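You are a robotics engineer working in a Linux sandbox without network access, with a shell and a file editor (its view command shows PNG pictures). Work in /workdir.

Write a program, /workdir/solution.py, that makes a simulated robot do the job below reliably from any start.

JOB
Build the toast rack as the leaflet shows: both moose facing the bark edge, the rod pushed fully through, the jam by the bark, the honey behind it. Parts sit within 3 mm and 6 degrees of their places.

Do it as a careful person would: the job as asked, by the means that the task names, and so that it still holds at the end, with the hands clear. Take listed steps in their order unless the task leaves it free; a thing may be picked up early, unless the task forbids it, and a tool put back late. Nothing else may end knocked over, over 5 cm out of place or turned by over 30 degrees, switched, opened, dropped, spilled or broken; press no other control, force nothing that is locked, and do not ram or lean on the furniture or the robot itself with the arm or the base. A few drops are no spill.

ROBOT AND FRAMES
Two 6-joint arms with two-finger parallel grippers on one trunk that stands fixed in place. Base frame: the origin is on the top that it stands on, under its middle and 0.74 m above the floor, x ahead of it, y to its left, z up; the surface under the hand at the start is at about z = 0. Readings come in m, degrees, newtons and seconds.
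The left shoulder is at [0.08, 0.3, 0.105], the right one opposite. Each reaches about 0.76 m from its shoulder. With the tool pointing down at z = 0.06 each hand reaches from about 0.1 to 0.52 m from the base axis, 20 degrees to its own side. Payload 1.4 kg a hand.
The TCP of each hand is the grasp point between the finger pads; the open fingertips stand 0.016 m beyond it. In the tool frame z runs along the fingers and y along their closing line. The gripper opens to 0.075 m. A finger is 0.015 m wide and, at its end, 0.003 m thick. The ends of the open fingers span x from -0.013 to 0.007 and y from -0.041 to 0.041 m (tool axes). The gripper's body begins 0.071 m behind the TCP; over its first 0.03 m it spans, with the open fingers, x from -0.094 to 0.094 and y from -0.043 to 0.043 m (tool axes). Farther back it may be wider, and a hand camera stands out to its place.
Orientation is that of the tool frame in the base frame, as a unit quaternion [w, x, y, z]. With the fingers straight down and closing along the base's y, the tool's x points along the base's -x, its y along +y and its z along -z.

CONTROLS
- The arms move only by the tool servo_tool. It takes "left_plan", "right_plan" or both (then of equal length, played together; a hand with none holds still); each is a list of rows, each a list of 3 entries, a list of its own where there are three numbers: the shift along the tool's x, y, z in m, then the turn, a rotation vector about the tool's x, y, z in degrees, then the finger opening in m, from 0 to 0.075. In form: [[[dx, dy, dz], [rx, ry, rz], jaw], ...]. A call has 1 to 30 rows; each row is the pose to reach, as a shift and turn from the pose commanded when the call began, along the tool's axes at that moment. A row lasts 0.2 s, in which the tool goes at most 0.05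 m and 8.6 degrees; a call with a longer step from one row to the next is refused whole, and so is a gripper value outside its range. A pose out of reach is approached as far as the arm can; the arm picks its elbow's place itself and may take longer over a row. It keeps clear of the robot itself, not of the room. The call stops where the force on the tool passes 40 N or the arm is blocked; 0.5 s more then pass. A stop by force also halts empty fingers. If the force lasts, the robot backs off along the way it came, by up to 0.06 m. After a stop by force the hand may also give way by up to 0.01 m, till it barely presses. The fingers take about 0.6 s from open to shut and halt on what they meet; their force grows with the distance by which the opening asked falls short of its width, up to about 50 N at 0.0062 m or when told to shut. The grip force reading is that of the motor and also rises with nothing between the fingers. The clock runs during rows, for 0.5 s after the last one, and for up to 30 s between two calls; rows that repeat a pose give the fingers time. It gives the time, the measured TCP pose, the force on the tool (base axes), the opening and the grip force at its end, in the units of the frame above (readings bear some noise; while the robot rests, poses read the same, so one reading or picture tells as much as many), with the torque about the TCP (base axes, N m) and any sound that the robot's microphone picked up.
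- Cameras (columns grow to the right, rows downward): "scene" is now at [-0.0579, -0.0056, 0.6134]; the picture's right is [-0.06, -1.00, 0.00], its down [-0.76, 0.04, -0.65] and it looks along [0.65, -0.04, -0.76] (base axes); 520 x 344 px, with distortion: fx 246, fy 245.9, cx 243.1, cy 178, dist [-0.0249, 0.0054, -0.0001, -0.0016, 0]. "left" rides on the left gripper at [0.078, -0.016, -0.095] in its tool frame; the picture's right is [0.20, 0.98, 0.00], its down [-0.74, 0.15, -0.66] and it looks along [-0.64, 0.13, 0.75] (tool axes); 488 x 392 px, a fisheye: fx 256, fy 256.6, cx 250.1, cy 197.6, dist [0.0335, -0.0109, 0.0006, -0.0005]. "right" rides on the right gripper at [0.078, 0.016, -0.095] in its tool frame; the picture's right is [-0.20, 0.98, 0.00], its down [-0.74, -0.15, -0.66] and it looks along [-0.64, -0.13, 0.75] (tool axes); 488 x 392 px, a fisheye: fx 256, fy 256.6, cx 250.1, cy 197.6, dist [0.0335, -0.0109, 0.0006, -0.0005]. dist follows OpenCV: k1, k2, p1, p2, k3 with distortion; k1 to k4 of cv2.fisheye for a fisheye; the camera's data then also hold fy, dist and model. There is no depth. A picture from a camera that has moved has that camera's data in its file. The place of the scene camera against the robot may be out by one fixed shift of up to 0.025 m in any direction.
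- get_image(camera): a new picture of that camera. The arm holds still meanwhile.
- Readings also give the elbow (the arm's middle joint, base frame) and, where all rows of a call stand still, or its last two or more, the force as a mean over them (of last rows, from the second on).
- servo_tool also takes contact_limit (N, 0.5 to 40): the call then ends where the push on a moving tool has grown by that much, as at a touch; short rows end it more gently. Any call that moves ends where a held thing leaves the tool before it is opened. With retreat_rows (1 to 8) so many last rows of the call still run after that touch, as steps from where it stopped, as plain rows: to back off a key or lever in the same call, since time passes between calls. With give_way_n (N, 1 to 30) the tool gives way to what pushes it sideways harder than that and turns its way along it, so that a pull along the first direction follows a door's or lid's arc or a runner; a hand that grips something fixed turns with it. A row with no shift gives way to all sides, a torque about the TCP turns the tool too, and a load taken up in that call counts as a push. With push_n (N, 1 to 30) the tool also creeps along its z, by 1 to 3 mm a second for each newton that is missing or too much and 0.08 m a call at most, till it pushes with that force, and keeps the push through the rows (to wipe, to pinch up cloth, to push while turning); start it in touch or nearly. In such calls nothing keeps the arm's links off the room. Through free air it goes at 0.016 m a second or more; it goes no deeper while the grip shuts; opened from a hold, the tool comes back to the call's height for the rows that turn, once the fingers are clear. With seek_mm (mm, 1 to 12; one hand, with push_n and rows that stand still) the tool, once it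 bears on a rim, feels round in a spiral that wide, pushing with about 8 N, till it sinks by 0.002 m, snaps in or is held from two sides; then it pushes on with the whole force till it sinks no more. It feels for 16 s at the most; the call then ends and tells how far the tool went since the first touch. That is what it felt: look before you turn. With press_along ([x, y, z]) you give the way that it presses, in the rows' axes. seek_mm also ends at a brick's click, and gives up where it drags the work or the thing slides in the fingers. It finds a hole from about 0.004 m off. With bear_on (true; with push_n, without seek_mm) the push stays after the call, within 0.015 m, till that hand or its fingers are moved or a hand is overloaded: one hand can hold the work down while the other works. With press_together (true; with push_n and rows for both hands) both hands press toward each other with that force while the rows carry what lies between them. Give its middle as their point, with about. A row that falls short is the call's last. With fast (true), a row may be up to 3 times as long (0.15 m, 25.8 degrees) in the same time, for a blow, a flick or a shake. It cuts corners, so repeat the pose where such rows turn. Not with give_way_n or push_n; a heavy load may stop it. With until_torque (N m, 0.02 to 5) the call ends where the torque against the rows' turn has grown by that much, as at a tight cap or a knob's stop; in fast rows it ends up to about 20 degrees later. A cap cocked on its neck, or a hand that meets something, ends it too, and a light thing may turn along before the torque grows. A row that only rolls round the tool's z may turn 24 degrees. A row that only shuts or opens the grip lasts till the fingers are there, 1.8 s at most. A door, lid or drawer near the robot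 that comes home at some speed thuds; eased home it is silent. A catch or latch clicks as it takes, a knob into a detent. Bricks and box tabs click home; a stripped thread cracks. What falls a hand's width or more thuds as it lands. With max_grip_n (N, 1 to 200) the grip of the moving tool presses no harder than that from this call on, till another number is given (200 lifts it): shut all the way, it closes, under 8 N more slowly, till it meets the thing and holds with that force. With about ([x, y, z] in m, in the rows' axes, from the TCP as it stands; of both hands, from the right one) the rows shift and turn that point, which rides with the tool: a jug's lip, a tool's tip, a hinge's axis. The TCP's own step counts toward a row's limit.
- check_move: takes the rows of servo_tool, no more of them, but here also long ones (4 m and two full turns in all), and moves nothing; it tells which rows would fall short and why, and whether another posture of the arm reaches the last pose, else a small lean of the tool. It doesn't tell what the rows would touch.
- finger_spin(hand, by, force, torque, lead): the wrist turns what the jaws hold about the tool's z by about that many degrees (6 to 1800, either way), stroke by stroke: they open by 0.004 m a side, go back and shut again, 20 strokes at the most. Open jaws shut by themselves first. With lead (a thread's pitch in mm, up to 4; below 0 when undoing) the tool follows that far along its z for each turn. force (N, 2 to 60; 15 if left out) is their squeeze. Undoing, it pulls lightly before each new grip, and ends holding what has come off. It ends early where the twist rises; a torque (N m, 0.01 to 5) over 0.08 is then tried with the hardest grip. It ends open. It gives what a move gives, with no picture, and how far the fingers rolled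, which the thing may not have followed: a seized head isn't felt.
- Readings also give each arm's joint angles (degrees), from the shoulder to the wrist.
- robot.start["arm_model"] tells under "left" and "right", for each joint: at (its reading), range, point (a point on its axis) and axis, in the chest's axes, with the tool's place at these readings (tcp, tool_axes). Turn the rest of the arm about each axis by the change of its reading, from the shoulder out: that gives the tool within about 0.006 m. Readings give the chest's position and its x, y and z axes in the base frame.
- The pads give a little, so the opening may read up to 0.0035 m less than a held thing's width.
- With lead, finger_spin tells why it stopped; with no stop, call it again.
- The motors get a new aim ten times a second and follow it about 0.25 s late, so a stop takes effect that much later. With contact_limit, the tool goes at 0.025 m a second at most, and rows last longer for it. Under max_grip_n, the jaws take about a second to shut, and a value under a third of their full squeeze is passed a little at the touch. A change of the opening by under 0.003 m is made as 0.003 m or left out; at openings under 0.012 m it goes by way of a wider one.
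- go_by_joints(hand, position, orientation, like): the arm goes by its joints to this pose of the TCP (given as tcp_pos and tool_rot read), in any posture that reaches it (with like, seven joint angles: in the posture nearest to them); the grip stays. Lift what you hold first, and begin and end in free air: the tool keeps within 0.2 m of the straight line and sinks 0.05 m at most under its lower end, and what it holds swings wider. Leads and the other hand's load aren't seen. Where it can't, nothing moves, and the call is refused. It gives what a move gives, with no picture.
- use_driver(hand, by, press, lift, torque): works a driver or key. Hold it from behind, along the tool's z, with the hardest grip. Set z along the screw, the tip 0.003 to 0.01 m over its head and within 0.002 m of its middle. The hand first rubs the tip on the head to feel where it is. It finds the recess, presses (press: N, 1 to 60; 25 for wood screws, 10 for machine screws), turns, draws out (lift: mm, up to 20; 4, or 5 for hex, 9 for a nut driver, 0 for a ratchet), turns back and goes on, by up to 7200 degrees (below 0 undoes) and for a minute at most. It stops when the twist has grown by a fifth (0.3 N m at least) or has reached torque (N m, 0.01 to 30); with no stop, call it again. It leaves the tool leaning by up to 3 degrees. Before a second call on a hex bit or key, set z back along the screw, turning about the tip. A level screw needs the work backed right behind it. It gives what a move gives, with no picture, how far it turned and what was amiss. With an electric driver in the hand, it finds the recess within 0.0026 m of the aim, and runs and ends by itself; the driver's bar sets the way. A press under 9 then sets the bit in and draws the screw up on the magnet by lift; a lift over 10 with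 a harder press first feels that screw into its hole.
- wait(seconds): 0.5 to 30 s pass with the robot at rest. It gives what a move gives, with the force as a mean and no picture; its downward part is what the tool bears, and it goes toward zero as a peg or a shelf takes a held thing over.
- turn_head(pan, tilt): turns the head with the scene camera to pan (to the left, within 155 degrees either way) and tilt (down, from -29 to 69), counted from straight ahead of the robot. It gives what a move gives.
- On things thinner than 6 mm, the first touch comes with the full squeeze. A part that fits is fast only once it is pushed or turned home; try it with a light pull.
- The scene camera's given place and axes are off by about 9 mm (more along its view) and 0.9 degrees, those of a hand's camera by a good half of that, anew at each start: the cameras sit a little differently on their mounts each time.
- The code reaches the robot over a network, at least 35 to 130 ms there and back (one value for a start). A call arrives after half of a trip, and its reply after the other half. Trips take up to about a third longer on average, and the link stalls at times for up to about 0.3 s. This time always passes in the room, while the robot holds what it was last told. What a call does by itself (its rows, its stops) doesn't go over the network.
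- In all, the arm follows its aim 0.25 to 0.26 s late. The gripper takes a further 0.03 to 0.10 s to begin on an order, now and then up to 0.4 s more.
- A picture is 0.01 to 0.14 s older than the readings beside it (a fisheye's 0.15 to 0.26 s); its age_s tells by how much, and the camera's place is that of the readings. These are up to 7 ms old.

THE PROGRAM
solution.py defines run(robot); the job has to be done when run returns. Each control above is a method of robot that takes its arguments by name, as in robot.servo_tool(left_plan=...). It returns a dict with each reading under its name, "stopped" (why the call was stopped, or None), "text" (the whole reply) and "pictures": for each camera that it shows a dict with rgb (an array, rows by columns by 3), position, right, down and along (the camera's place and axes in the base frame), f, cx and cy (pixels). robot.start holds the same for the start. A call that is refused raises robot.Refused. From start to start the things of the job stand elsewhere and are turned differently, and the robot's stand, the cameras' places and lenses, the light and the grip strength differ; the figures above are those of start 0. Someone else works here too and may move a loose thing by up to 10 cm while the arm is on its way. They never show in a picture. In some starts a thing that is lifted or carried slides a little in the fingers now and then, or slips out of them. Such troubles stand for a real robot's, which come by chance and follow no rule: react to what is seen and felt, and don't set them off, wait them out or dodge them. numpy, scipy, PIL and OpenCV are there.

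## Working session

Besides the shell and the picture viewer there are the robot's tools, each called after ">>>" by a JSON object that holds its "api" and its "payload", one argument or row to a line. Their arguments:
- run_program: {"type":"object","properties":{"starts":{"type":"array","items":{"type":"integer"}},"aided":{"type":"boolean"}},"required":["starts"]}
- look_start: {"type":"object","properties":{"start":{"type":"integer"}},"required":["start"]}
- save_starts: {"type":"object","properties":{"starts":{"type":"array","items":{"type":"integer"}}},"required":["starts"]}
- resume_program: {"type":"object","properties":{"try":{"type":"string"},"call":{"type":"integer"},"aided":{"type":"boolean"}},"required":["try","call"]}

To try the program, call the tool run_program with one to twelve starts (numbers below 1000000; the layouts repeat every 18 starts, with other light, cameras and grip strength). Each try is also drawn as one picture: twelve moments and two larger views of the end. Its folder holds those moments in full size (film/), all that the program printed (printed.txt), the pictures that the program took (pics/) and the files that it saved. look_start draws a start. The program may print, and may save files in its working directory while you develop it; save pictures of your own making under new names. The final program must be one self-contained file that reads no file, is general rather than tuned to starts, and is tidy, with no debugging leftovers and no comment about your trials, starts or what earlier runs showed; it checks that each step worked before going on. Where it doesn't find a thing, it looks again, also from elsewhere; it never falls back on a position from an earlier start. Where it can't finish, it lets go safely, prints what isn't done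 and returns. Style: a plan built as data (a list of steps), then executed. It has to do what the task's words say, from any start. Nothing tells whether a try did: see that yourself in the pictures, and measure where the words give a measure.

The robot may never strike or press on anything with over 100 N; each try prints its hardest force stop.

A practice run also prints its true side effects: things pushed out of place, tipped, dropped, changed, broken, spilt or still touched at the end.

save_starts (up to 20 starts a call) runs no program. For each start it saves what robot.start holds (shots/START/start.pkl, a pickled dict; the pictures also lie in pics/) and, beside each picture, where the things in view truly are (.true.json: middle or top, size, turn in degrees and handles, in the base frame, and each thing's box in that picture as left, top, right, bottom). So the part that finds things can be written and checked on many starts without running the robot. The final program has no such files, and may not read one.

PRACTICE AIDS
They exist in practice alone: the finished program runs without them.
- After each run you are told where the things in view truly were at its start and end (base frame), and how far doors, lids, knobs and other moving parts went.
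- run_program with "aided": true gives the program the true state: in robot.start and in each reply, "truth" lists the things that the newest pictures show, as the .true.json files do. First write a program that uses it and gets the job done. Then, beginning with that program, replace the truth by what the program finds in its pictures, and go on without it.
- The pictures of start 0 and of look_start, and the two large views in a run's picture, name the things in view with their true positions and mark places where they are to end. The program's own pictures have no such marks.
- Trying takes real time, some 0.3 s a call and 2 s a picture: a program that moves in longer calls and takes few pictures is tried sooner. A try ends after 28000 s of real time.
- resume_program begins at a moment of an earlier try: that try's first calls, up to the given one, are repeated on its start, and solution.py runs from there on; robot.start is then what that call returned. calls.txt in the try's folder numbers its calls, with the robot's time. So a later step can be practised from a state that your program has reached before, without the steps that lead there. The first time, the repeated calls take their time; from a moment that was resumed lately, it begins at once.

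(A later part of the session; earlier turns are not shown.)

View /workdir/v/m0.png

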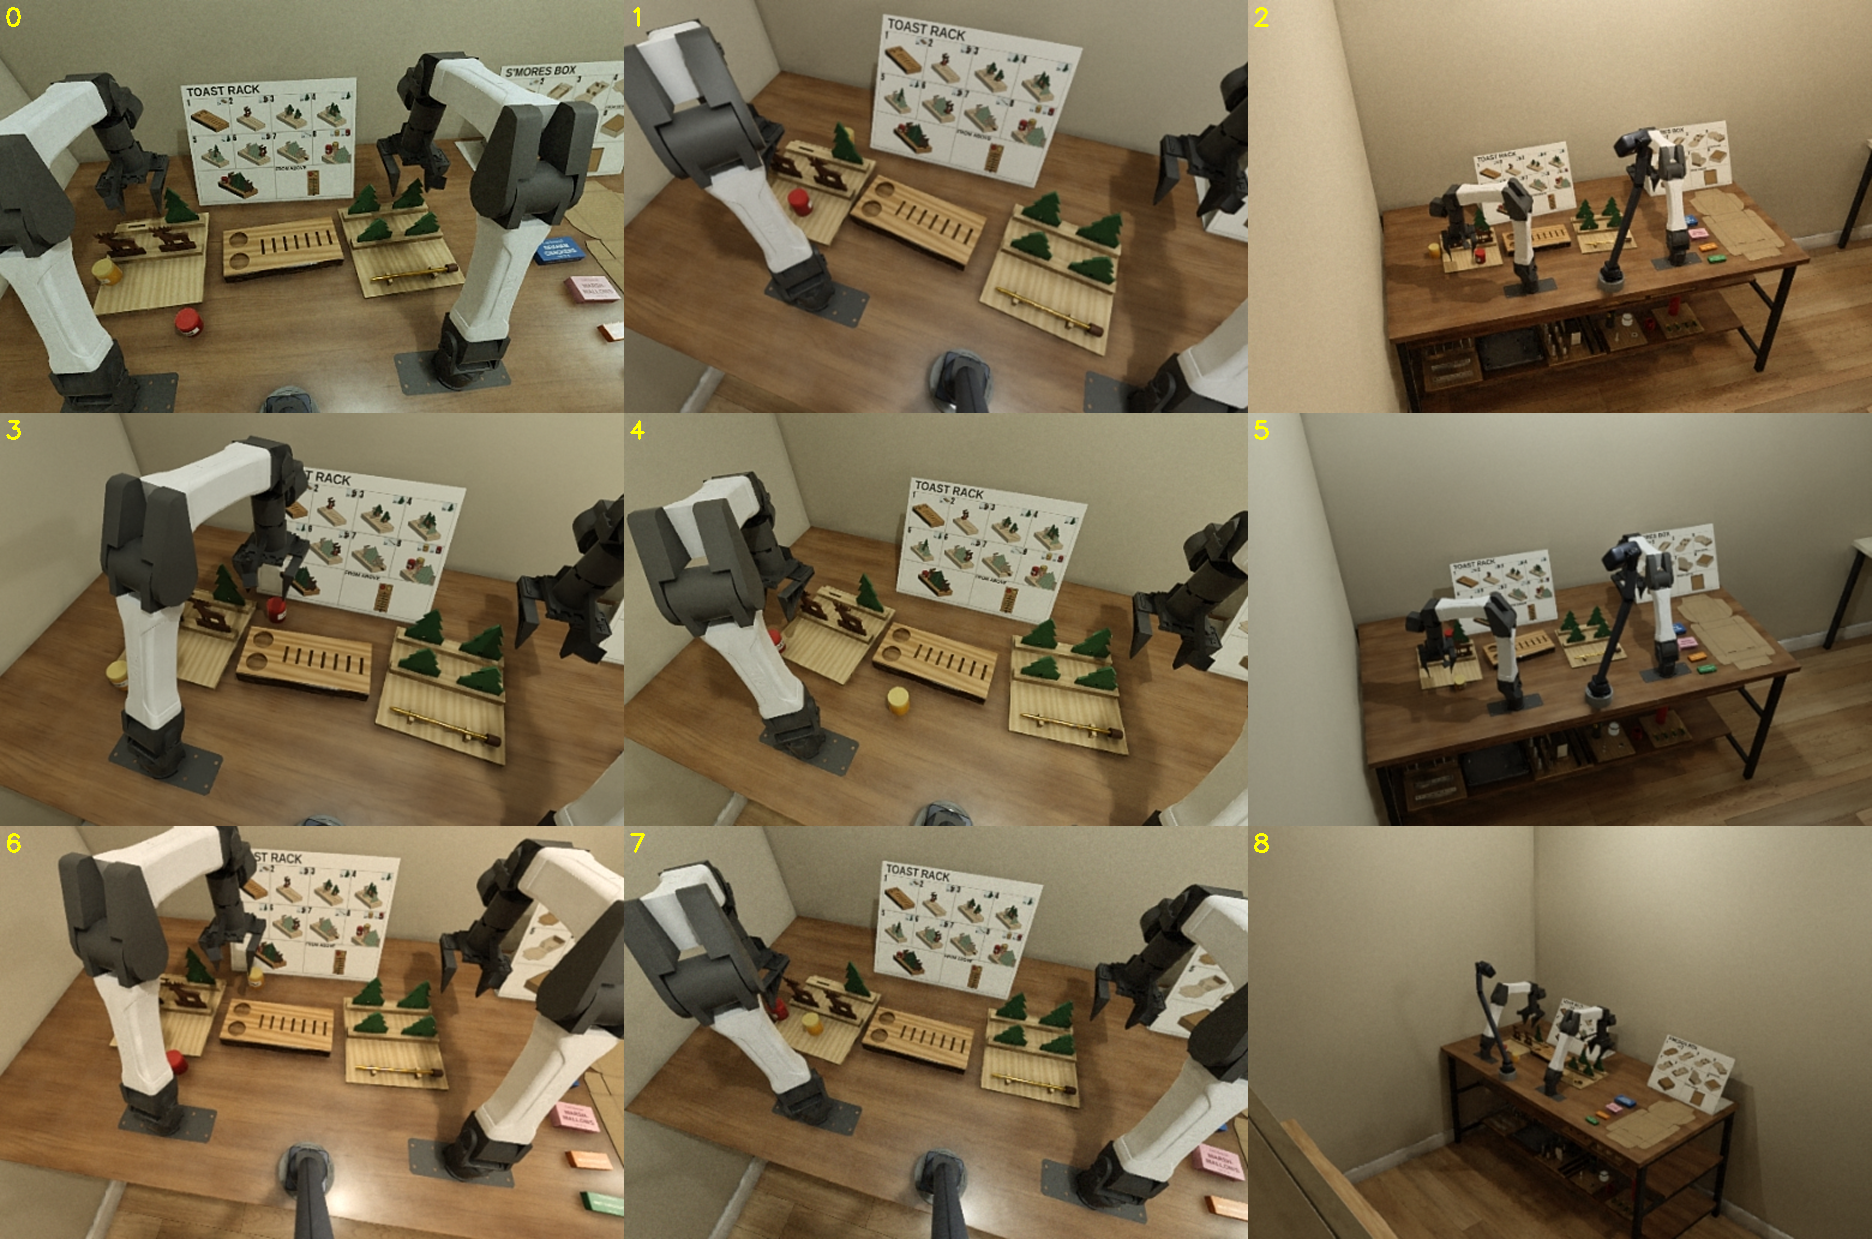

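View /workdir/v/m1.png

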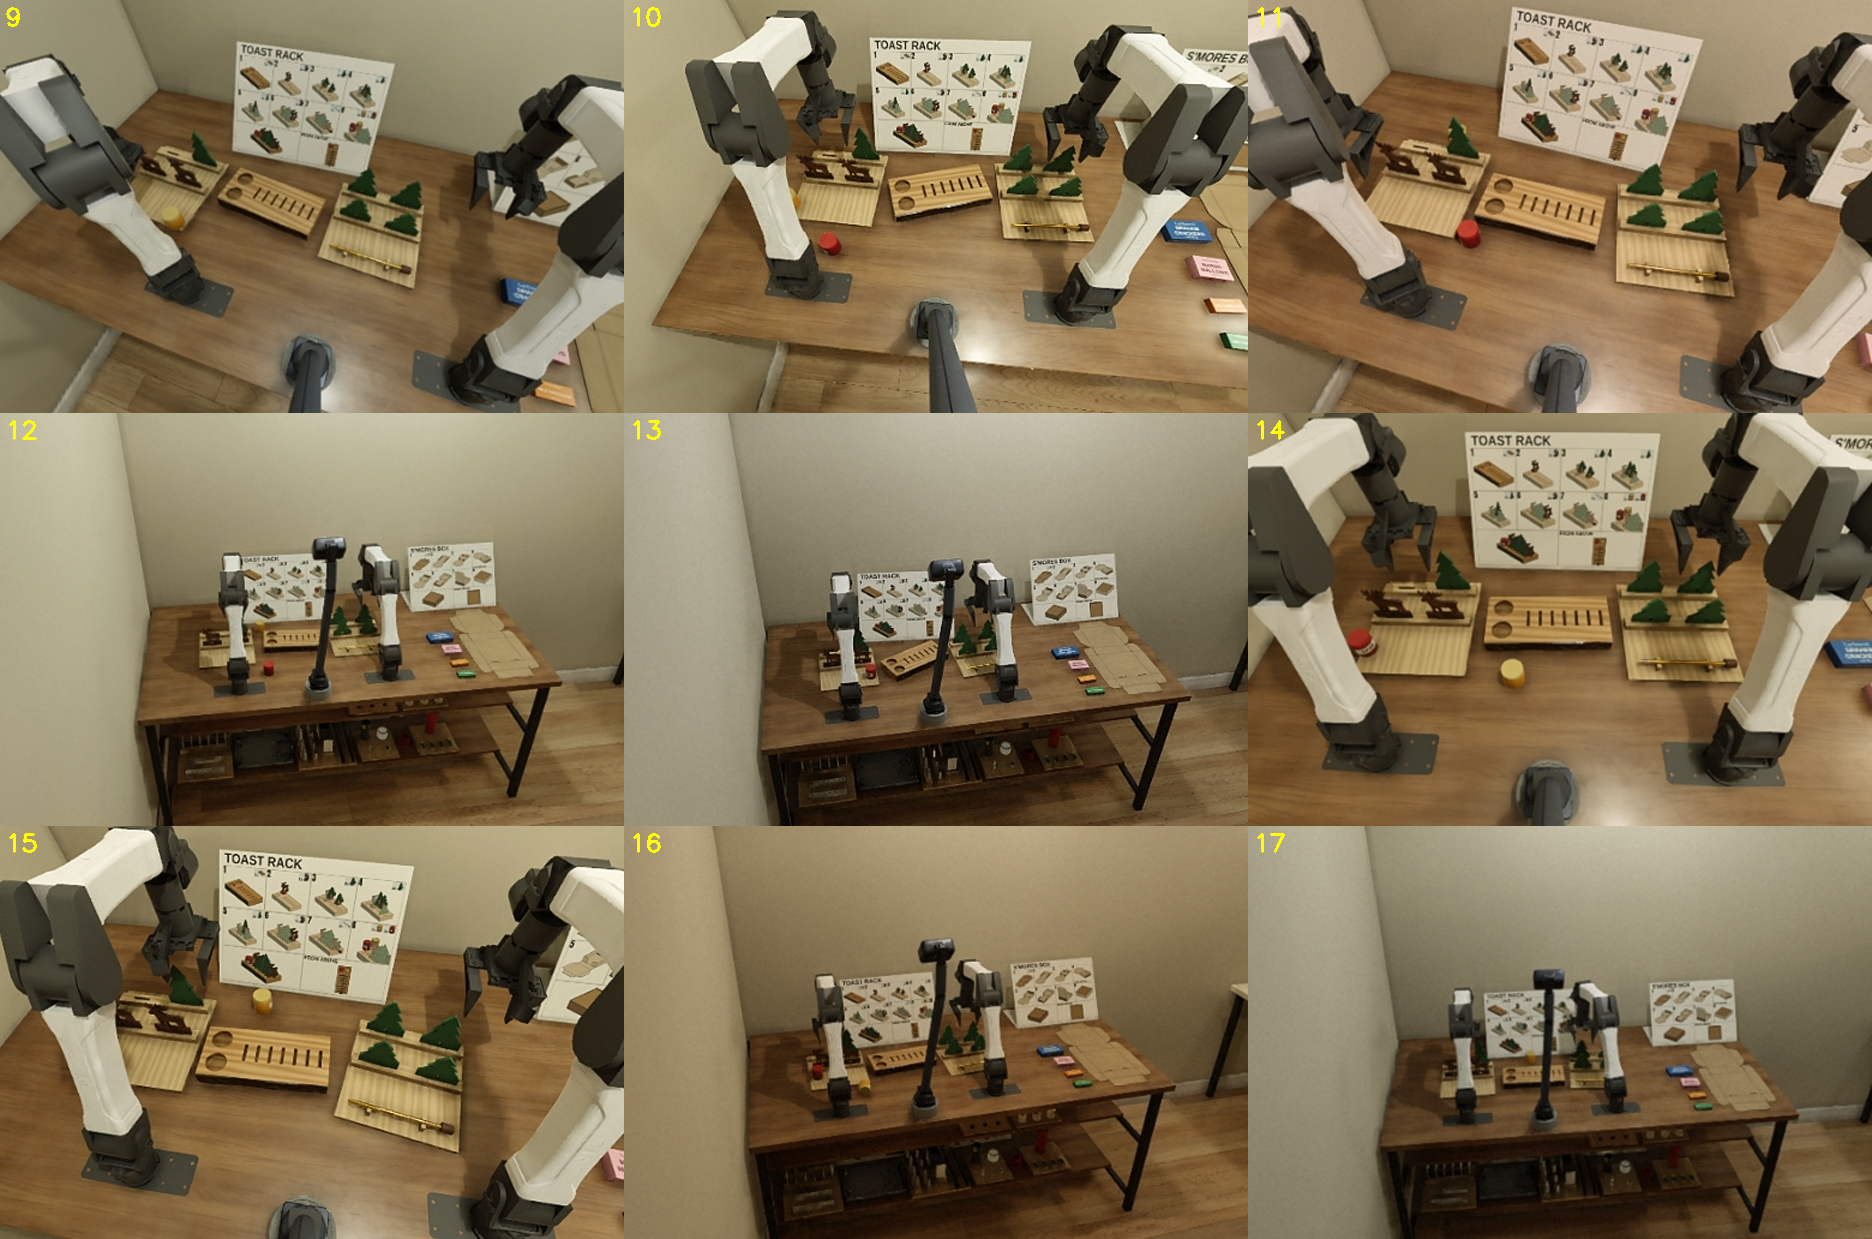

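```bash
cd /workdir; python3 - <<'E'
import cv2,numpy as np,json,pickle
for i in range(18):
    s=pickle.load(open(f'shots/{i}/start.pkl','rb'))
    seen={}
    for c in ['scene','left','right']:
        t=json.load(open(f'shots/{i}/pics/000_{c}.true.json'))
        for th in t['things']:
            if 'size' not in th:
                if i<3: print(th)
                continue
            seen[(th['name'],tuple(th['centre']))]=th
    p=s['pictures']
    print('---',i,'cam',p['scene']['position'],p['scene']['f'],s.get('head pan, tilt'),'L',s['left_tcp_pos'],'R',s['right_tcp_pos'], p['left']['f'],p['left']['model'],p['left']['rgb'].shape)
    o=[]
    for (n,c),th in seen.items():
        if any(k in n for k in['block','jar','board','leaflet']):
            o.append(f"{n.replace('slotted maple ','').replace('mini ','').replace(' parts board','B').replace(' jar','')}{list(c)}y{th['yaw']:.0f}"+(f" T{th['tilt']}" if th['tilt'] else ''))
    print('   ',' '.join(o))
E
```

```text
--- 0 cam [-0.0579 -0.0056  0.6134] 246.0 [-3.2, 49.3] L [0.3988, 0.2981, 0.1261] R [0.3975, -0.2982, 0.1311] 256.0 fisheye (392, 488, 3)
    block[0.34, -0.002, 0.017]y-85 jam[0.177, 0.186, 0.025]y-101 honey[0.299, 0.381, 0.035]y-130 mooseB[0.344, 0.293, 0.013]y-87 firB[0.339, -0.278, 0.014]y-86 leaflet[0.597, 0.001, 0.133]y-91
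{'name': 'brown pizza box left lid wing', 'centre': [0.333, -0.612, 0.002], 'handles': [[0.344, -0.598, 0.002]], 'moves': 'turns', 'axis': [1.0, 0.0, 0.0], 'pivot': [0.33, -0.63, 0.002], 'now': 0.0, 'shut_open': [90.0, 0.0]}
{'name': 'brown pizza box left back ear', 'centre': [0.226, -0.602, 0.002], 'handles': [[0.247, -0.612, 0.002]], 'moves': 'turns', 'axis': [0.0, -1.0, 0.0], 'pivot': [0.199, -0.601, 0.002], 'now': 0.0, 'shut_open': [90.0, 0.0]}
{'name': 'brown pizza box left lid wing', 'centre': [0.333, -0.612, 0.002], 'handles': [[0.344, -0.598, 0.002]], 'moves': 'turns', 'axis': [1.0, 0.0, 0.0], 'pivot': [0.33, -0.63, 0.002], 'now': 0.0, 'shut_open': [90.0, 0.0]}
{'name': 'brown pizza box left back ear', 'centre': [0.226, -0.602, 0.002], 'handles': [[0.247, -0.612, 0.002]], 'moves': 'turns', 'axis': [0.0, -1.0, 0.0], 'pivot': [0.199, -0.601, 0.002], 'now': 0.0, 'shut_open': [90.0, 0.0]}
{'name': 'brown pizza box left lid wing', 'centre': [0.333, -0.612, 0.002], 'handles': [[0.344, -0.598, 0.002]], 'moves': 'turns', 'axis': [1.0, 0.0, 0.0], 'pivot': [0.33, -0.63, 0.002], 'now': 0.0, 'shut_open': [90.0, 0.0], 'box': [-47, 47, 42, 178]}
{'name': 'brown pizza box left back ear', 'centre': [0.226, -0.602, 0.002], 'handles': [[0.247, -0.612, 0.002]], 'moves': 'turns', 'axis': [0.0, -1.0, 0.0], 'pivot': [0.199, -0.601, 0.002], 'now': 0.0, 'shut_open': [90.0, 0.0], 'box': [-31, 51, -18, 76]}
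--- 1 cam [-0.075   0.0309  0.6003] 267.2 [19.9, 57.1] L [0.1945, 0.5231, 0.1126] R [0.3985, -0.2979, 0.1308] 256.0 fisheye (392, 488, 3)
    block[0.275, 0.168, 0.017]y-97 jam[0.222, 0.419, 0.035]y60 honey[0.434, 0.419, 0.029]y-171 T16 mooseB[0.285, 0.44, 0.013]y-90 firB[0.26, -0.126, 0.014]y-96
{'name': 'brown pizza box left lid wing', 'centre': [0.383, -0.562, 0.002], 'handles': [[0.394, -0.549, 0.002]], 'moves': 'turns', 'axis': [1.0, 0.0, 0.0], 'pivot': [0.38, -0.581, 0.002], 'now': 0.0, 'shut_open': [90.0, 0.0], 'box': [368, 165, 385, 180]}
{'name': 'brown pizza box left lid wing', 'centre': [0.383, -0.562, 0.002], 'handles': [[0.394, -0.549, 0.002]], 'moves': 'turns', 'axis': [1.0, 0.0, 0.0], 'pivot': [0.38, -0.581, 0.002], 'now': 0.0, 'shut_open': [90.0, 0.0]}
{'name': 'brown pizza box left lid wing', 'centre': [0.383, -0.562, 0.002], 'handles': [[0.394, -0.549, 0.002]], 'moves': 'turns', 'axis': [1.0, 0.0, 0.0], 'pivot': [0.38, -0.581, 0.002], 'now': 0.0, 'shut_open': [90.0, 0.0], 'box': [-7, 93, 79, 205]}
--- 2 cam [-1.504   0.6514  1.4814] 478.2 None L [0.1597, 0.5374, 0.1318] R [0.3992, -0.2983, 0.1309] 256.0 fisheye (392, 488, 3)
    block[0.318, 0.212, 0.017]y-90 jam[0.253, 0.457, 0.035]y-166 honey[0.347, 0.63, 0.025]y108 mooseB[0.343, 0.486, 0.013]y-91 firB[0.31, -0.076, 0.014]y-95
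--- 3 cam [-0.0635  0.0279  0.611 ] 275.7 [16.1, 50.6] L [0.388, 0.2197, 0.1326] R [0.3975, -0.2978, 0.1316] 256.0 fisheye (392, 488, 3)
    block[0.319, 0.113, 0.017]y-84 jam[0.433, 0.216, 0.025]y3 honey[0.175, 0.459, 0.025]y-84 firB[0.349, -0.169, 0.014]y-94 mooseB[0.335, 0.39, 0.013]y-90 leaflet[0.597, 0.085, 0.133]y-89
--- 4 cam [-0.0665  0.0344  0.6101] 245.9 [20.2, 51.2] L [0.2496, 0.4795, 0.1291] R [0.3985, -0.2976, 0.131] 256.0 fisheye (392, 488, 3)
    block[0.319, 0.118, 0.017]y-91 jam[0.226, 0.493, 0.035]y1 honey[0.193, 0.157, 0.025]y156 mooseB[0.329, 0.395, 0.013]y-95 firB[0.355, -0.17, 0.014]y-83
--- 5 cam [-1.4052  0.6409  1.4746] 478.2 None L [0.1697, 0.5353, 0.1312] R [0.3991, -0.2979, 0.1306] 256.0 fisheye (392, 488, 3)
    block[0.34, 0.211, 0.017]y-82 jam[0.496, 0.464, 0.025]y-69 honey[0.203, 0.473, 0.029]y-45 T17 mooseB[0.35, 0.495, 0.013]y-92 firB[0.305, -0.079, 0.014]y-91
--- 6 cam [-0.0713  0.0104  0.5993] 223.1 [6.7, 57.8] L [0.3888, 0.2199, 0.1314] R [0.3985, -0.2979, 0.1306] 256.0 fisheye (392, 488, 3)
    block[0.315, 0.105, 0.017]y-90 jam[0.181, 0.319, 0.025]y135 honey[0.463, 0.194, 0.025]y-103 firB[0.327, -0.176, 0.014]y-87 mooseB[0.335, 0.393, 0.013]y-89 leaflet[0.609, 0.071, 0.133]y-88
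--- 7 cam [-0.0723  0.025   0.6011] 220.9 [15.9, 56.6] L [0.2229, 0.5, 0.132] R [0.3985, -0.298, 0.131] 256.0 fisheye (392, 488, 3)
    block[0.299, 0.125, 0.017]y-91 jam[0.275, 0.515, 0.035]y-132 honey[0.256, 0.4, 0.035]y131 mooseB[0.311, 0.399, 0.013]y-95 firB[0.344, -0.159, 0.014]y-87
--- 8 cam [-1.7312 -2.3323  1.5076] 478.2 None L [0.397, 0.2979, 0.1322] R [0.3987, -0.2983, 0.1307] 256.0 fisheye (392, 488, 3)
    block[0.347, 0.022, 0.017]y-93 honey[0.17, 0.143, 0.025]y77 mooseB[0.335, 0.29, 0.013]y-90 firB[0.322, -0.259, 0.014]y-86 leaflet[0.598, 0.026, 0.133]y-87
--- 9 cam [-0.0734  0.0281  0.6008] 224.6 [18.0, 56.7] L [0.1787, 0.5301, 0.1315] R [0.3987, -0.2977, 0.1309] 256.0 fisheye (392, 488, 3)
    block[0.339, 0.203, 0.017]y-97 jam[0.195, 0.64, 0.029]y-146 T19 honey[0.202, 0.415, 0.035]y132 mooseB[0.319, 0.499, 0.013]y-93 firB[0.348, -0.077, 0.014]y-92
--- 10 cam [-0.0736  0.0088  0.5969] 216.9 [5.8, 59.3] L [0.398, 0.2976, 0.1338] R [0.3979, -0.2982, 0.1307] 256.0 fisheye (392, 488, 3)
    block[0.343, 0.008, 0.017]y-72 jam[0.157, 0.266, 0.025]y-161 honey[0.273, 0.407, 0.035]y-129 firB[0.35, -0.274, 0.014]y-88 mooseB[0.351, 0.291, 0.013]y-91 leaflet[0.599, 0.009, 0.133]y-88
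--- 11 cam [-0.0708  0.0235  0.6021] 268.6 [14.7, 56.0] L [0.233, 0.495, 0.1317] R [0.3978, -0.2979, 0.1307] 256.0 fisheye (392, 488, 3)
    block[0.315, 0.115, 0.017]y-90 jam[0.212, 0.242, 0.025]y87 honey[0.474, 0.379, 0.029]y134 T16 mooseB[0.326, 0.396, 0.013]y-89 firB[0.334, -0.168, 0.014]y-83
--- 12 cam [-1.6877  0.3245  1.4465] 478.2 None L [0.3984, 0.298, 0.1317] R [0.3991, -0.2984, 0.1307] 256.0 fisheye (392, 488, 3)
    block[0.336, 0.046, 0.017]y-94 jam[0.146, 0.177, 0.025]y58 honey[0.46, 0.187, 0.025]y160 mooseB[0.335, 0.34, 0.013]y-90 firB[0.335, -0.222, 0.014]y-90 leaflet[0.615, 0.052, 0.133]y-92
--- 13 cam [-1.5724  0.3505  1.458 ] 478.2 None L [0.3986, 0.298, 0.1299] R [0.3998, -0.298, 0.1301] 256.0 fisheye (392, 488, 3)
    block[0.332, 0.011, 0.017]y-64 jam[0.264, 0.204, 0.035]y-145 honey[0.383, 0.31, 0.035]y-177 mooseB[0.336, 0.293, 0.013]y-90 firB[0.329, -0.274, 0.014]y-86 leaflet[0.6, 0.004, 0.133]y-95
--- 14 cam [-0.0664  0.0035  0.6035] 264.9 [2.2, 55.1] L [0.3975, 0.298, 0.1295] R [0.4001, -0.2979, 0.1301] 256.0 fisheye (392, 488, 3)
    block[0.338, 0.009, 0.017]y-88 jam[0.265, 0.391, 0.035]y-41 honey[0.209, 0.074, 0.025]y106 mooseB[0.335, 0.29, 0.013]y-90 firB[0.337, -0.269, 0.014]y-90 leaflet[0.611, -0.012, 0.133]y-90
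--- 15 cam [-0.0665  0.0143  0.6045] 276.5 [8.7, 54.5] L [0.3971, 0.2976, 0.1408] R [0.3975, -0.2983, 0.1316] 256.0 fisheye (392, 488, 3)
    block[0.306, 0.121, 0.017]y-87 jam[0.36, 0.538, 0.025]y-35 honey[0.458, 0.158, 0.025]y33 mooseB[0.335, 0.39, 0.013]y-90 firB[0.309, -0.166, 0.014]y-100 leaflet[0.614, 0.075, 0.133]y-92
--- 16 cam [-1.658   0.4424  1.2924] 478.2 None L [0.3997, 0.2977, 0.1183] R [0.3981, -0.2978, 0.1306] 256.0 fisheye (392, 488, 3)
    block[0.338, 0.009, 0.017]y-84 jam[0.298, 0.361, 0.035]y76 honey[0.172, 0.194, 0.022]y-96 T90 mooseB[0.345, 0.279, 0.013]y-90 firB[0.327, -0.273, 0.014]y-88 leaflet[0.605, 0.007, 0.133]y-90
--- 17 cam [-1.7832  0.2074  1.4414] 478.2 None L [0.3966, 0.2976, 0.1306] R [0.39, -0.2186, 0.1302] 256.0 fisheye (392, 488, 3)
    block[0.303, 0.013, 0.017]y-92 jam[0.479, 0.292, 0.025]y141 honey[0.455, 0.014, 0.025]y64 mooseB[0.333, 0.299, 0.013]y-90 firB[0.325, -0.267, 0.014]y-96 leaflet[0.6, -0.003, 0.133]y-90
```

>>> {"api": "look_start", "payload": {
  "start": 2
}}

```text
time: 0.0
left_tcp_pos: [0.1597, 0.5374, 0.1318]
left_tool_rot: [-0.001, -0.001, 1.0, 0.0]
left_ft_force: [0.3, 0.0, 0.1]
left_torque: [-0.01, 0.02, -0.01]
left_finger_gap: 0.0749
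left_finger_force: 0.0
left_joint angles: [-58.8, 1.2, 0.0, 101.9, 76.9, 90.0, -58.7]
left_elbow: [0.073, 0.322, 0.3689]
right_tcp_pos: [0.3992, -0.2983, 0.1309]
right_tool_rot: [0.003, 0.001, 1.0, 0.001]
right_ft_force: [0.2, 0.1, 0.2]
right_torque: [-0.01, 0.03, 0.01]
right_finger_gap: 0.0749
right_finger_force: 0.1
right_joint angles: [0.2, 24.9, 0.0, 72.8, 82.0, 89.9, 0.3]
right_elbow: [0.1911, -0.3, 0.3438]
chest position: [0.0001, -0.0001, 0.1049]
chest axes: [[1.0, 0.0, 0.0], [0.0, 1.0, 0.0], [0.0, 0.0, 1.0]]
pictures: runs/002_start2/pics/000_scene.png, runs/002_start2/pics/000_right.png, runs/002_start2/pics/000_left.png
```

View /workdir/runs/002_start2/pics/000_scene.png

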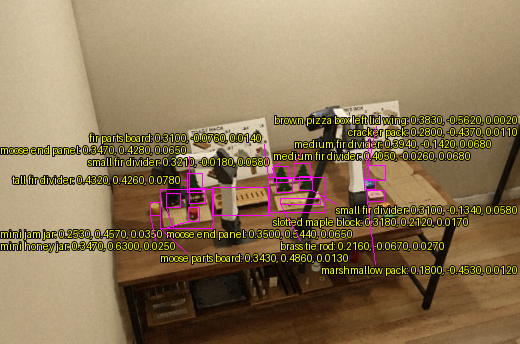

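```bash
cd /workdir; python3 - <<'E'
import cv2,numpy as np,json
for c in ['left','right']:
    ims=[]
    for i in range(0,16):
        im=cv2.imread(f'shots/{i}/pics/000_{c}.png')
        cv2.putText(im,str(i),(5,25),0,0.8,(0,255,255),2)
        ims.append(im)
    cv2.imwrite(f'v/m{c}.png',np.vstack([np.hstack(ims[r*4:r*4+4]) for r in range(4)]))
E
cat shots/0/pics/000_left.true.json; ls -R runs
```

```text
{"time_s": 0.0, "things": [{"name": "slotted maple block", "centre": [0.34, -0.002, 0.017], "size": [0.265, 0.122, 0.034], "yaw": -85.0, "tilt": 0, "foot_top_z": [0.0, 0.034], "box": [-42, -88, 143, 124]}, {"name": "moose end panel", "centre": [0.346, 0.351, 0.065], "size": [0.08, 0.006, 0.104], "yaw": -87.0, "tilt": 0, "foot_top_z": [0.013, 0.116], "box": [284, 62, 433, 142]}, {"name": "small fir divider", "centre": [0.34, -0.219, 0.058], "size": [0.08, 0.006, 0.092], "yaw": -86.0, "tilt": 0, "foot_top_z": [0.013, 0.104]}, {"name": "medium fir divider", "centre": [0.425, -0.214, 0.068], "size": [0.08, 0.006, 0.112], "yaw": -86.0, "tilt": 0, "foot_top_z": [0.013, 0.124]}, {"name": "tall fir divider", "centre": [0.437, 0.24, 0.078], "size": [0.08, 0.006, 0.132], "yaw": -87.0, "tilt": 0, "foot_top_z": [0.013, 0.144], "box": [130, 136, 224, 220]}, {"name": "medium fir divider", "centre": [0.432, -0.33, 0.068], "size": [0.08, 0.006, 0.112], "yaw": -86.0, "tilt": 0, "foot_top_z": [0.013, 0.124]}, {"name": "small fir divider", "centre": [0.347, -0.335, 0.058], "size": [0.08, 0.006, 0.092], "yaw": -86.0, "tilt": 0, "foot_top_z": [0.013, 0.104]}, {"name": "moose end panel", "centre": [0.352, 0.236, 0.065], "size": [0.08, 0.006, 0.104], "yaw": -87.0, "tilt": 0, "foot_top_z": [0.013, 0.116], "box": [101, 37, 239, 106]}, {"name": "brass tie rod", "centre": [0.244, -0.284, 0.027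], "size": [0.194, 0.019, 0.019], "yaw": -86.0, "tilt": 11, "foot_top_z": [0.016, 0.038]}, {"name": "mini jam jar", "centre": [0.177, 0.186, 0.025], "size": [0.043, 0.043, 0.049], "yaw": -101.0, "tilt": 0, "foot_top_z": [0.0, 0.049]}, {"name": "mini honey jar", "centre": [0.299, 0.381, 0.035], "size": [0.043, 0.043, 0.049], "yaw": -130.0, "tilt": 0, "foot_top_z": [0.01, 0.059], "box": [344, 0, 436, 79]}, {"name": "moose parts board", "centre": [0.344, 0.293, 0.013], "size": [0.23, 0.25, 0.026], "yaw": -87.0, "tilt": 0, "foot_top_z": [0.0, 0.026], "box": [67, -87, 473, 189]}, {"name": "fir parts board", "centre": [0.339, -0.278, 0.014], "size": [0.23, 0.25, 0.028], "yaw": -86.0, "tilt": 0, "foot_top_z": [0.0, 0.028]}, {"name": "leaflet", "centre": [0.597, 0.001, 0.133], "size": [0.42, 0.193, 0.265], "yaw": -91.0, "tilt": 0, "foot_top_z": [0.0, 0.265], "box": [-45, 118, 180, 465]}, {"name": "cracker pack", "centre": [0.28, -0.637, 0.011], "size": [0.105, 0.055, 0.022], "yaw": -88.0, "tilt": 0, "foot_top_z": [0.0, 0.022]}, {"name": "marshmallow pack", "centre": [0.18, -0.653, 0.012], "size": [0.075, 0.052, 0.024], "yaw": -94.0, "tilt": 0, "foot_top_z": [0.0, 0.024]}]}runs:
002_start2

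runs/002_start2:
pics

runs/002_start2/pics:
000_left.json
000_left.png
000_right.json
000_right.png
000_scene.json
000_scene.png
```

View /workdir/v/mleft.png

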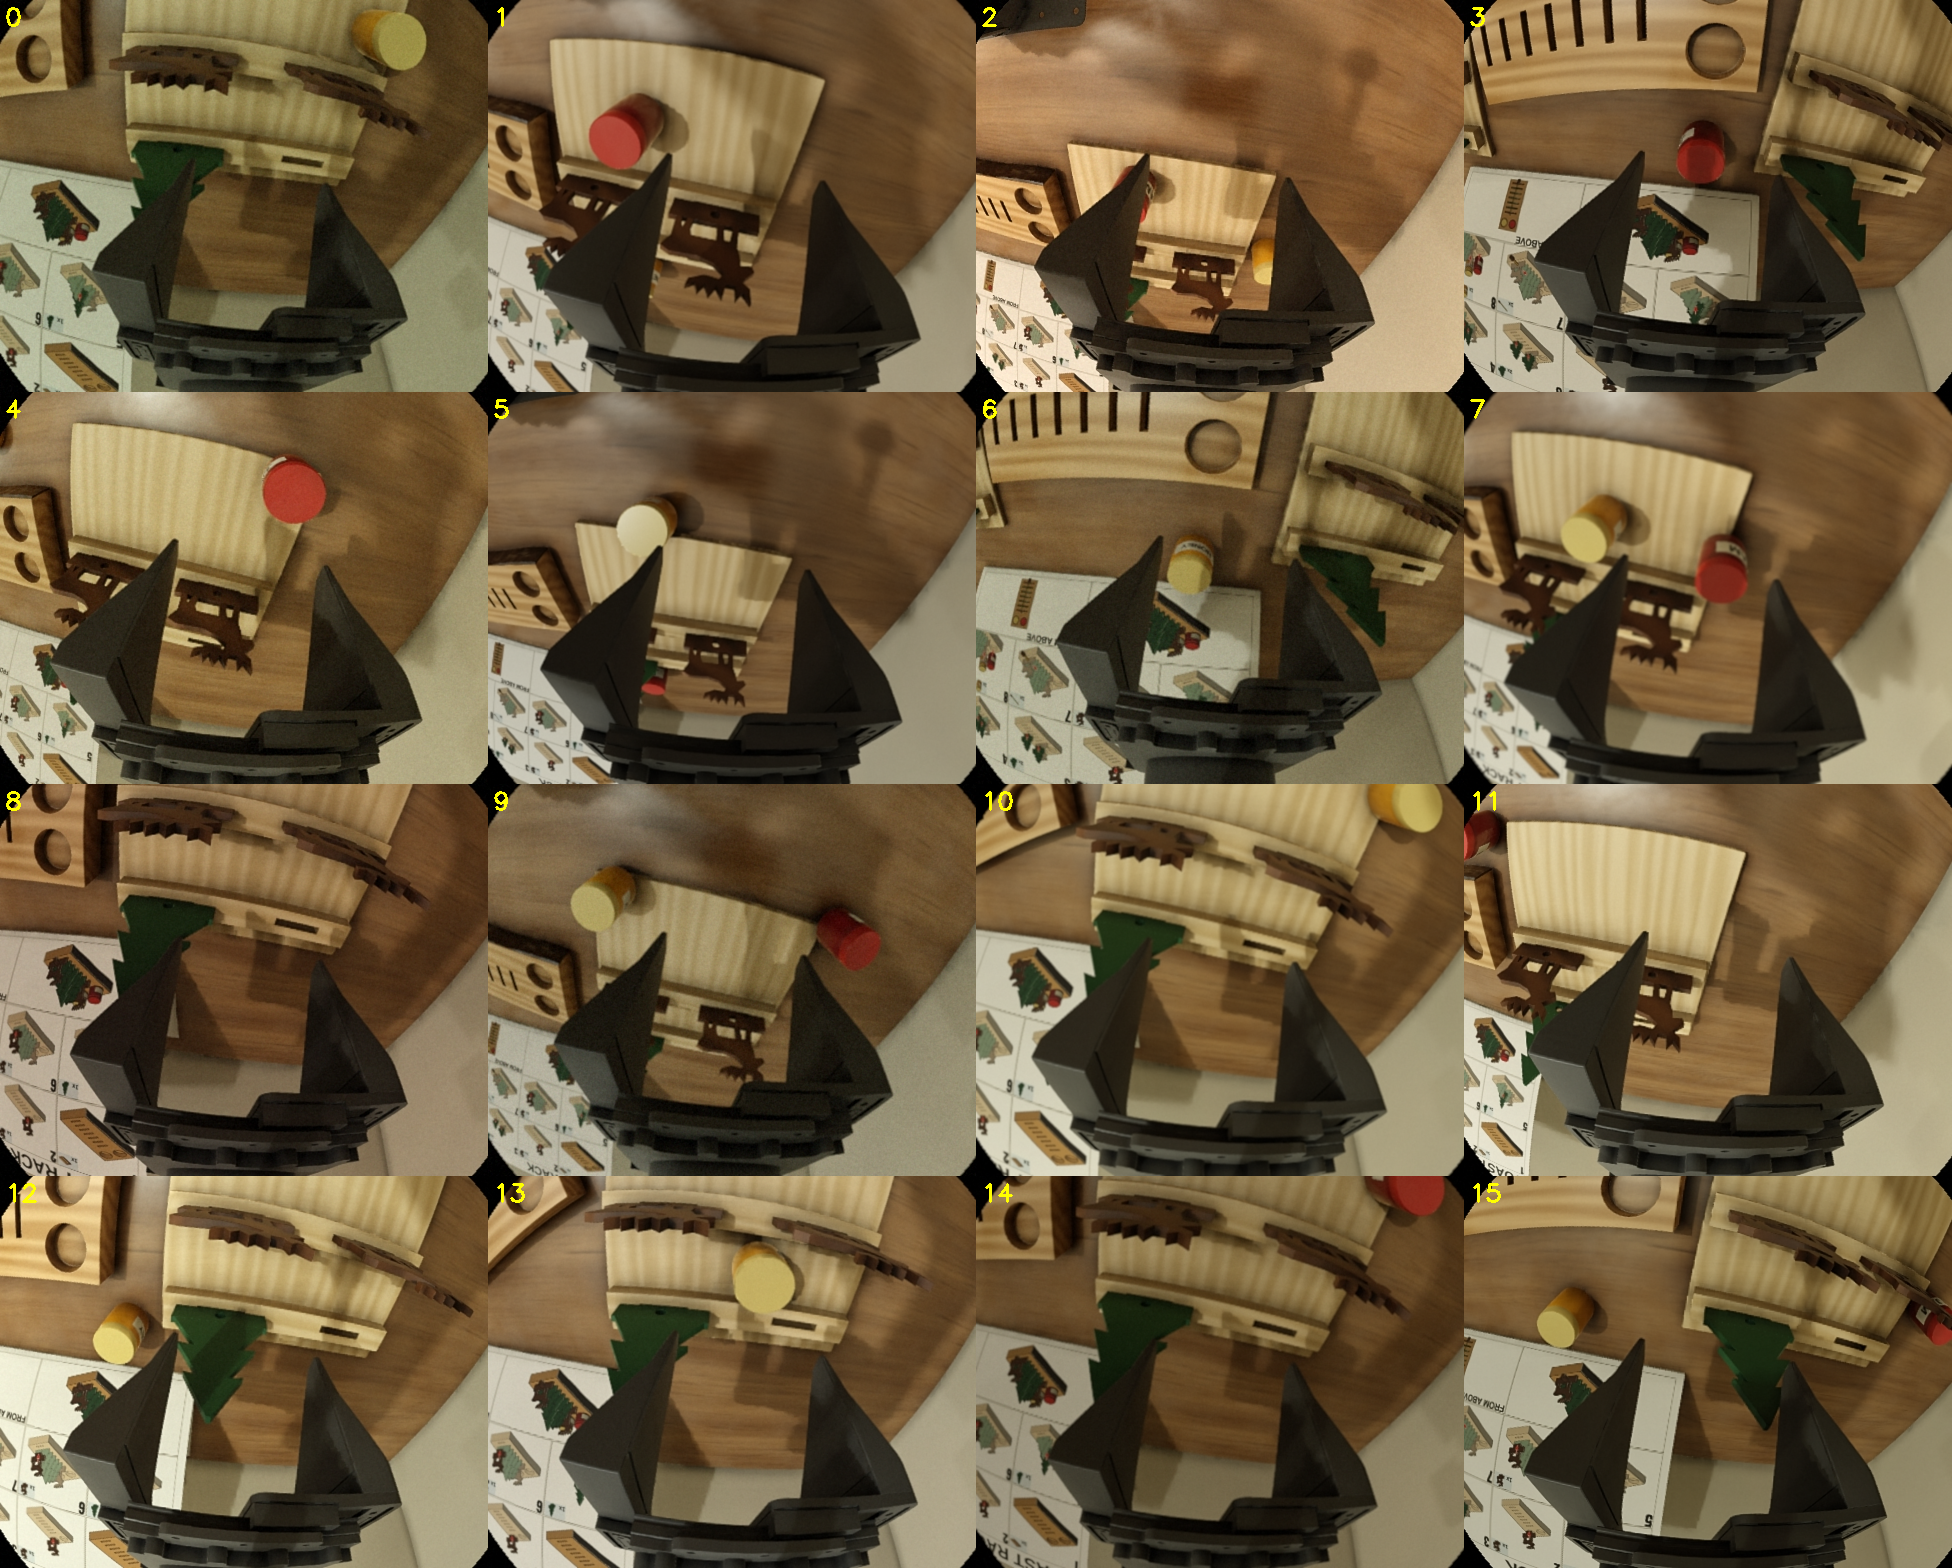

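```bash
cd /workdir; cat > kin.py <<'E'
import numpy as np
from scipy.spatial.transform import Rotation as Rot
def quat(q): return Rot.from_quat([q[1],q[2],q[3],q[0]]).as_matrix()
def T(R,p):
    M=np.eye(4); M[:3,:3]=R; M[:3,3]=p; return M
def rv(v): return Rot.from_rotvec(v).as_matrix()
class Arm:
    def __init__(s,start,hand):
        m=start['arm_model'][hand]; c=np.array(start['chest position'])
        s.idx=[0,1,3,4,5,6]
        s.at=np.radians(np.array(m['at'])[s.idx]); s.rng=np.radians(np.array(m['range'])[s.idx])
        s.pt=np.array(m['point'])[s.idx]+c; a=np.array(m['axis'])[s.idx]; s.ax=a/np.linalg.norm(a,axis=1)[:,None]
        R=np.array(m['tool_axes']).T; u,_,vt=np.linalg.svd(R)
        s.T0=T(u@vt,np.array(m['tcp'])+c)
    def fk(s,q,jac=False):
        M=np.eye(4); ax=[];pt=[]
        for i in range(6):
            ax.append(M[:3,:3]@s.ax[i]); pt.append(M[:3,:3]@s.pt[i]+M[:3,3])
            R=rv(s.ax[i]*(q[i]-s.at[i])); M=M@T(R,s.pt[i]-R@s.pt[i])
        M=M@s.T0
        if not jac: return M
        ax=np.array(ax);pt=np.array(pt)
        return M,np.vstack([np.cross(ax,M[:3,3]-pt).T,ax.T])
    def ik(s,Tg,q0=None):
        q=(s.at if q0 is None else q0).copy()
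        for k in range(60):
            M,J=s.fk(q,True)
            e=np.r_[Tg[:3,3]-M[:3,3],Rot.from_matrix(Tg[:3,:3]@M[:3,:3].T).as_rotvec()]
            if np.abs(e).max()<1e-5: break
            d=np.linalg.solve(J.T@J+1e-5*np.eye(6),J.T@e); q+=d*min(1,0.4/np.abs(d).max())
        return q,np.abs(e).max()<1e-3
DOWN=np.diag([-1.,1,-1])
def Rz(d): return rv([0,0,np.radians(d)])
def Ry(d): return rv([0,np.radians(d),0])
def Rx(d): return rv([np.radians(d),0,0])
E
python3 - <<'E'
import pickle,numpy as np
from kin import *
np.set_printoptions(precision=4,suppress=True,linewidth=200)
for i in range(18):
    s=pickle.load(open(f'shots/{i}/start.pkl','rb'))
    o=[]
    for h in['left','right']:
        R=quat(s[h+'_tool_rot']);p=np.array(s[h+'_tcp_pos']);c=s['pictures'][h]
        o+= [R.T@(c['position']-p),R.T@c['along']]
    print(i,*o,c['f'],c['cx'],c['cy'],c['dist'])
s=pickle.load(open('shots/0/start.pkl','rb'))
A=Arm(s,'left')
for r in [0.15,0.2,0.25,0.3,0.35,0.4,0.45,0.5,0.55,0.6]:
    o=[]
    for tilt in [0,5,10,20,30]:
        zs=[]
        for z in np.arange(0,0.5,0.005):
            q,ok=A.ik(T(Ry(-tilt)@DOWN,[0.06+r,0.3,z]))
            if ok and np.all(q>A.rng[:,0]) and np.all(q<A.rng[:,1]): zs.append(z)
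        o.append((round(min(zs),3),round(max(zs),3)) if zs else None)
    print(r,[tuple(map(float,x)) if x else None for x in o])
E
```

```text
0 [ 0.0787 -0.0161 -0.0958] [-0.6432  0.1333  0.754 ] [ 0.078   0.0169 -0.0947] [-0.6431 -0.1339  0.754 ] 256.0 250.1 197.6 [ 0.0335 -0.0109  0.0006 -0.0005]
1 [ 0.077  -0.0158 -0.0962] [-0.6439  0.1319  0.7537] [ 0.0782  0.0157 -0.0949] [-0.6437 -0.1347  0.7534] 256.0 250.1 197.6 [ 0.0335 -0.0109  0.0006 -0.0005]
2 [ 0.0778 -0.0153 -0.0955] [-0.644   0.1337  0.7532] [ 0.0773  0.0162 -0.0947] [-0.643  -0.1329  0.7543] 256.0 250.1 197.6 [ 0.0335 -0.0109  0.0006 -0.0005]
3 [ 0.078  -0.0166 -0.096 ] [-0.6426  0.1333  0.7546] [ 0.0781  0.0167 -0.0949] [-0.6422 -0.1349  0.7546] 256.0 250.1 197.6 [ 0.0335 -0.0109  0.0006 -0.0005]
4 [ 0.0788 -0.0162 -0.096 ] [-0.6424  0.1354  0.7543] [ 0.078   0.017  -0.0946] [-0.6421 -0.132   0.7552] 256.0 250.1 197.6 [ 0.0335 -0.0109  0.0006 -0.0005]
5 [ 0.0787 -0.016  -0.0962] [-0.6439  0.1337  0.7534] [ 0.0775  0.0169 -0.0948] [-0.6432 -0.1338  0.754 ] 256.0 250.1 197.6 [ 0.0335 -0.0109  0.0006 -0.0005]
6 [ 0.0784 -0.0172 -0.0952] [-0.6424  0.1351  0.7543] [ 0.0782  0.0155 -0.0947] [-0.6441 -0.1314  0.7536] 256.0 250.1 197.6 [ 0.0335 -0.0109  0.0006 -0.0005]
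7 [ 0.0781 -0.0164 -0.0958] [-0.642   0.1341  0.7549] [ 0.0784  0.0164 -0.0947] [-0.6435 -0.1326  0.7539] 256.0 250.1 197.6 [ 0.0335 -0.0109  0.0006 -0.0005]
8 [ 0.0783 -0.0158 -0.0959] [-0.6437  0.1328  0.7538] [ 0.0772  0.0167 -0.0947] [-0.6425 -0.1344  0.7544] 256.0 250.1 197.6 [ 0.0335 -0.0109  0.0006 -0.0005]
9 [ 0.0782 -0.0166 -0.0962] [-0.6423  0.1327  0.7549] [ 0.0783  0.0165 -0.0944] [-0.6416 -0.1329  0.7553] 256.0 250.1 197.6 [ 0.0335 -0.0109  0.0006 -0.0005]
10 [ 0.0778 -0.0167 -0.0958] [-0.6426  0.1347  0.7543] [ 0.0781  0.0161 -0.0949] [-0.6422 -0.1323  0.7549] 256.0 250.1 197.6 [ 0.0335 -0.0109  0.0006 -0.0005]
11 [ 0.0782 -0.0155 -0.0957] [-0.6423  0.1317  0.755 ] [ 0.0774  0.0162 -0.0949] [-0.6419 -0.1325  0.7551] 256.0 250.1 197.6 [ 0.0335 -0.0109  0.0006 -0.0005]
12 [ 0.0787 -0.0162 -0.0962] [-0.6421  0.1336  0.7548] [ 0.0779  0.0167 -0.0948] [-0.641  -0.1327  0.756 ] 256.0 250.1 197.6 [ 0.0335 -0.0109  0.0006 -0.0005]
13 [ 0.0779 -0.0164 -0.0958] [-0.6429  0.1331  0.7543] [ 0.0784  0.0164 -0.0949] [-0.6429 -0.1314  0.7546] 256.0 250.1 197.6 [ 0.0335 -0.0109  0.0006 -0.0005]
14 [ 0.0784 -0.0161 -0.0958] [-0.6448  0.1318  0.7528] [ 0.0781  0.017  -0.0949] [-0.6445 -0.1346  0.7527] 256.0 250.1 197.6 [ 0.0335 -0.0109  0.0006 -0.0005]
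15 [ 0.0783 -0.0163 -0.0962] [-0.6416  0.1329  0.7555] [ 0.078   0.0167 -0.0947] [-0.6421 -0.134   0.7549] 256.0 250.1 197.6 [ 0.0335 -0.0109  0.0006 -0.0005]
16 [ 0.0776 -0.0163 -0.0958] [-0.6417  0.1345  0.7551] [ 0.0778  0.0157 -0.0948] [-0.6407 -0.133   0.7562] 256.0 250.1 197.6 [ 0.0335 -0.0109  0.0006 -0.0005]
17 [ 0.0782 -0.0162 -0.0964] [-0.6416  0.1335  0.7553] [ 0.0781  0.0166 -0.0948] [-0.6424 -0.1335  0.7546] 256.0 250.1 197.6 [ 0.0335 -0.0109  0.0006 -0.0005]
0.15 [(0.0, 0.165), (0.0, 0.18), (0.0, 0.195), (0.0, 0.225), (0.0, 0.265)]
0.2 [(0.0, 0.175), (0.0, 0.195), (0.0, 0.21), (0.0, 0.245), (0.0, 0.29)]
0.25 [(0.0, 0.175), (0.0, 0.195), (0.0, 0.215), (0.0, 0.255), (0.0, 0.3)]
0.3 [(0.0, 0.165), (0.0, 0.19), (0.0, 0.21), (0.0, 0.255), (0.0, 0.305)]
0.35 [(0.0, 0.145), (0.0, 0.17), (0.0, 0.195), (0.0, 0.25), (0.0, 0.295)]
0.4 [(0.0, 0.11), (0.0, 0.14), (0.0, 0.17), (0.0, 0.225), (0.0, 0.28)]
0.45 [(0.0, 0.05), (0.0, 0.09), (0.0, 0.125), (0.0, 0.19), (0.0, 0.25)]
0.5 [None, None, (0.0, 0.045), (0.0, 0.135), (0.0, 0.205)]
0.55 [None, None, None, (0.0, 0.03), (0.0, 0.13)]
0.6 [None, None, None, None, (0.0, 0.015)]
```

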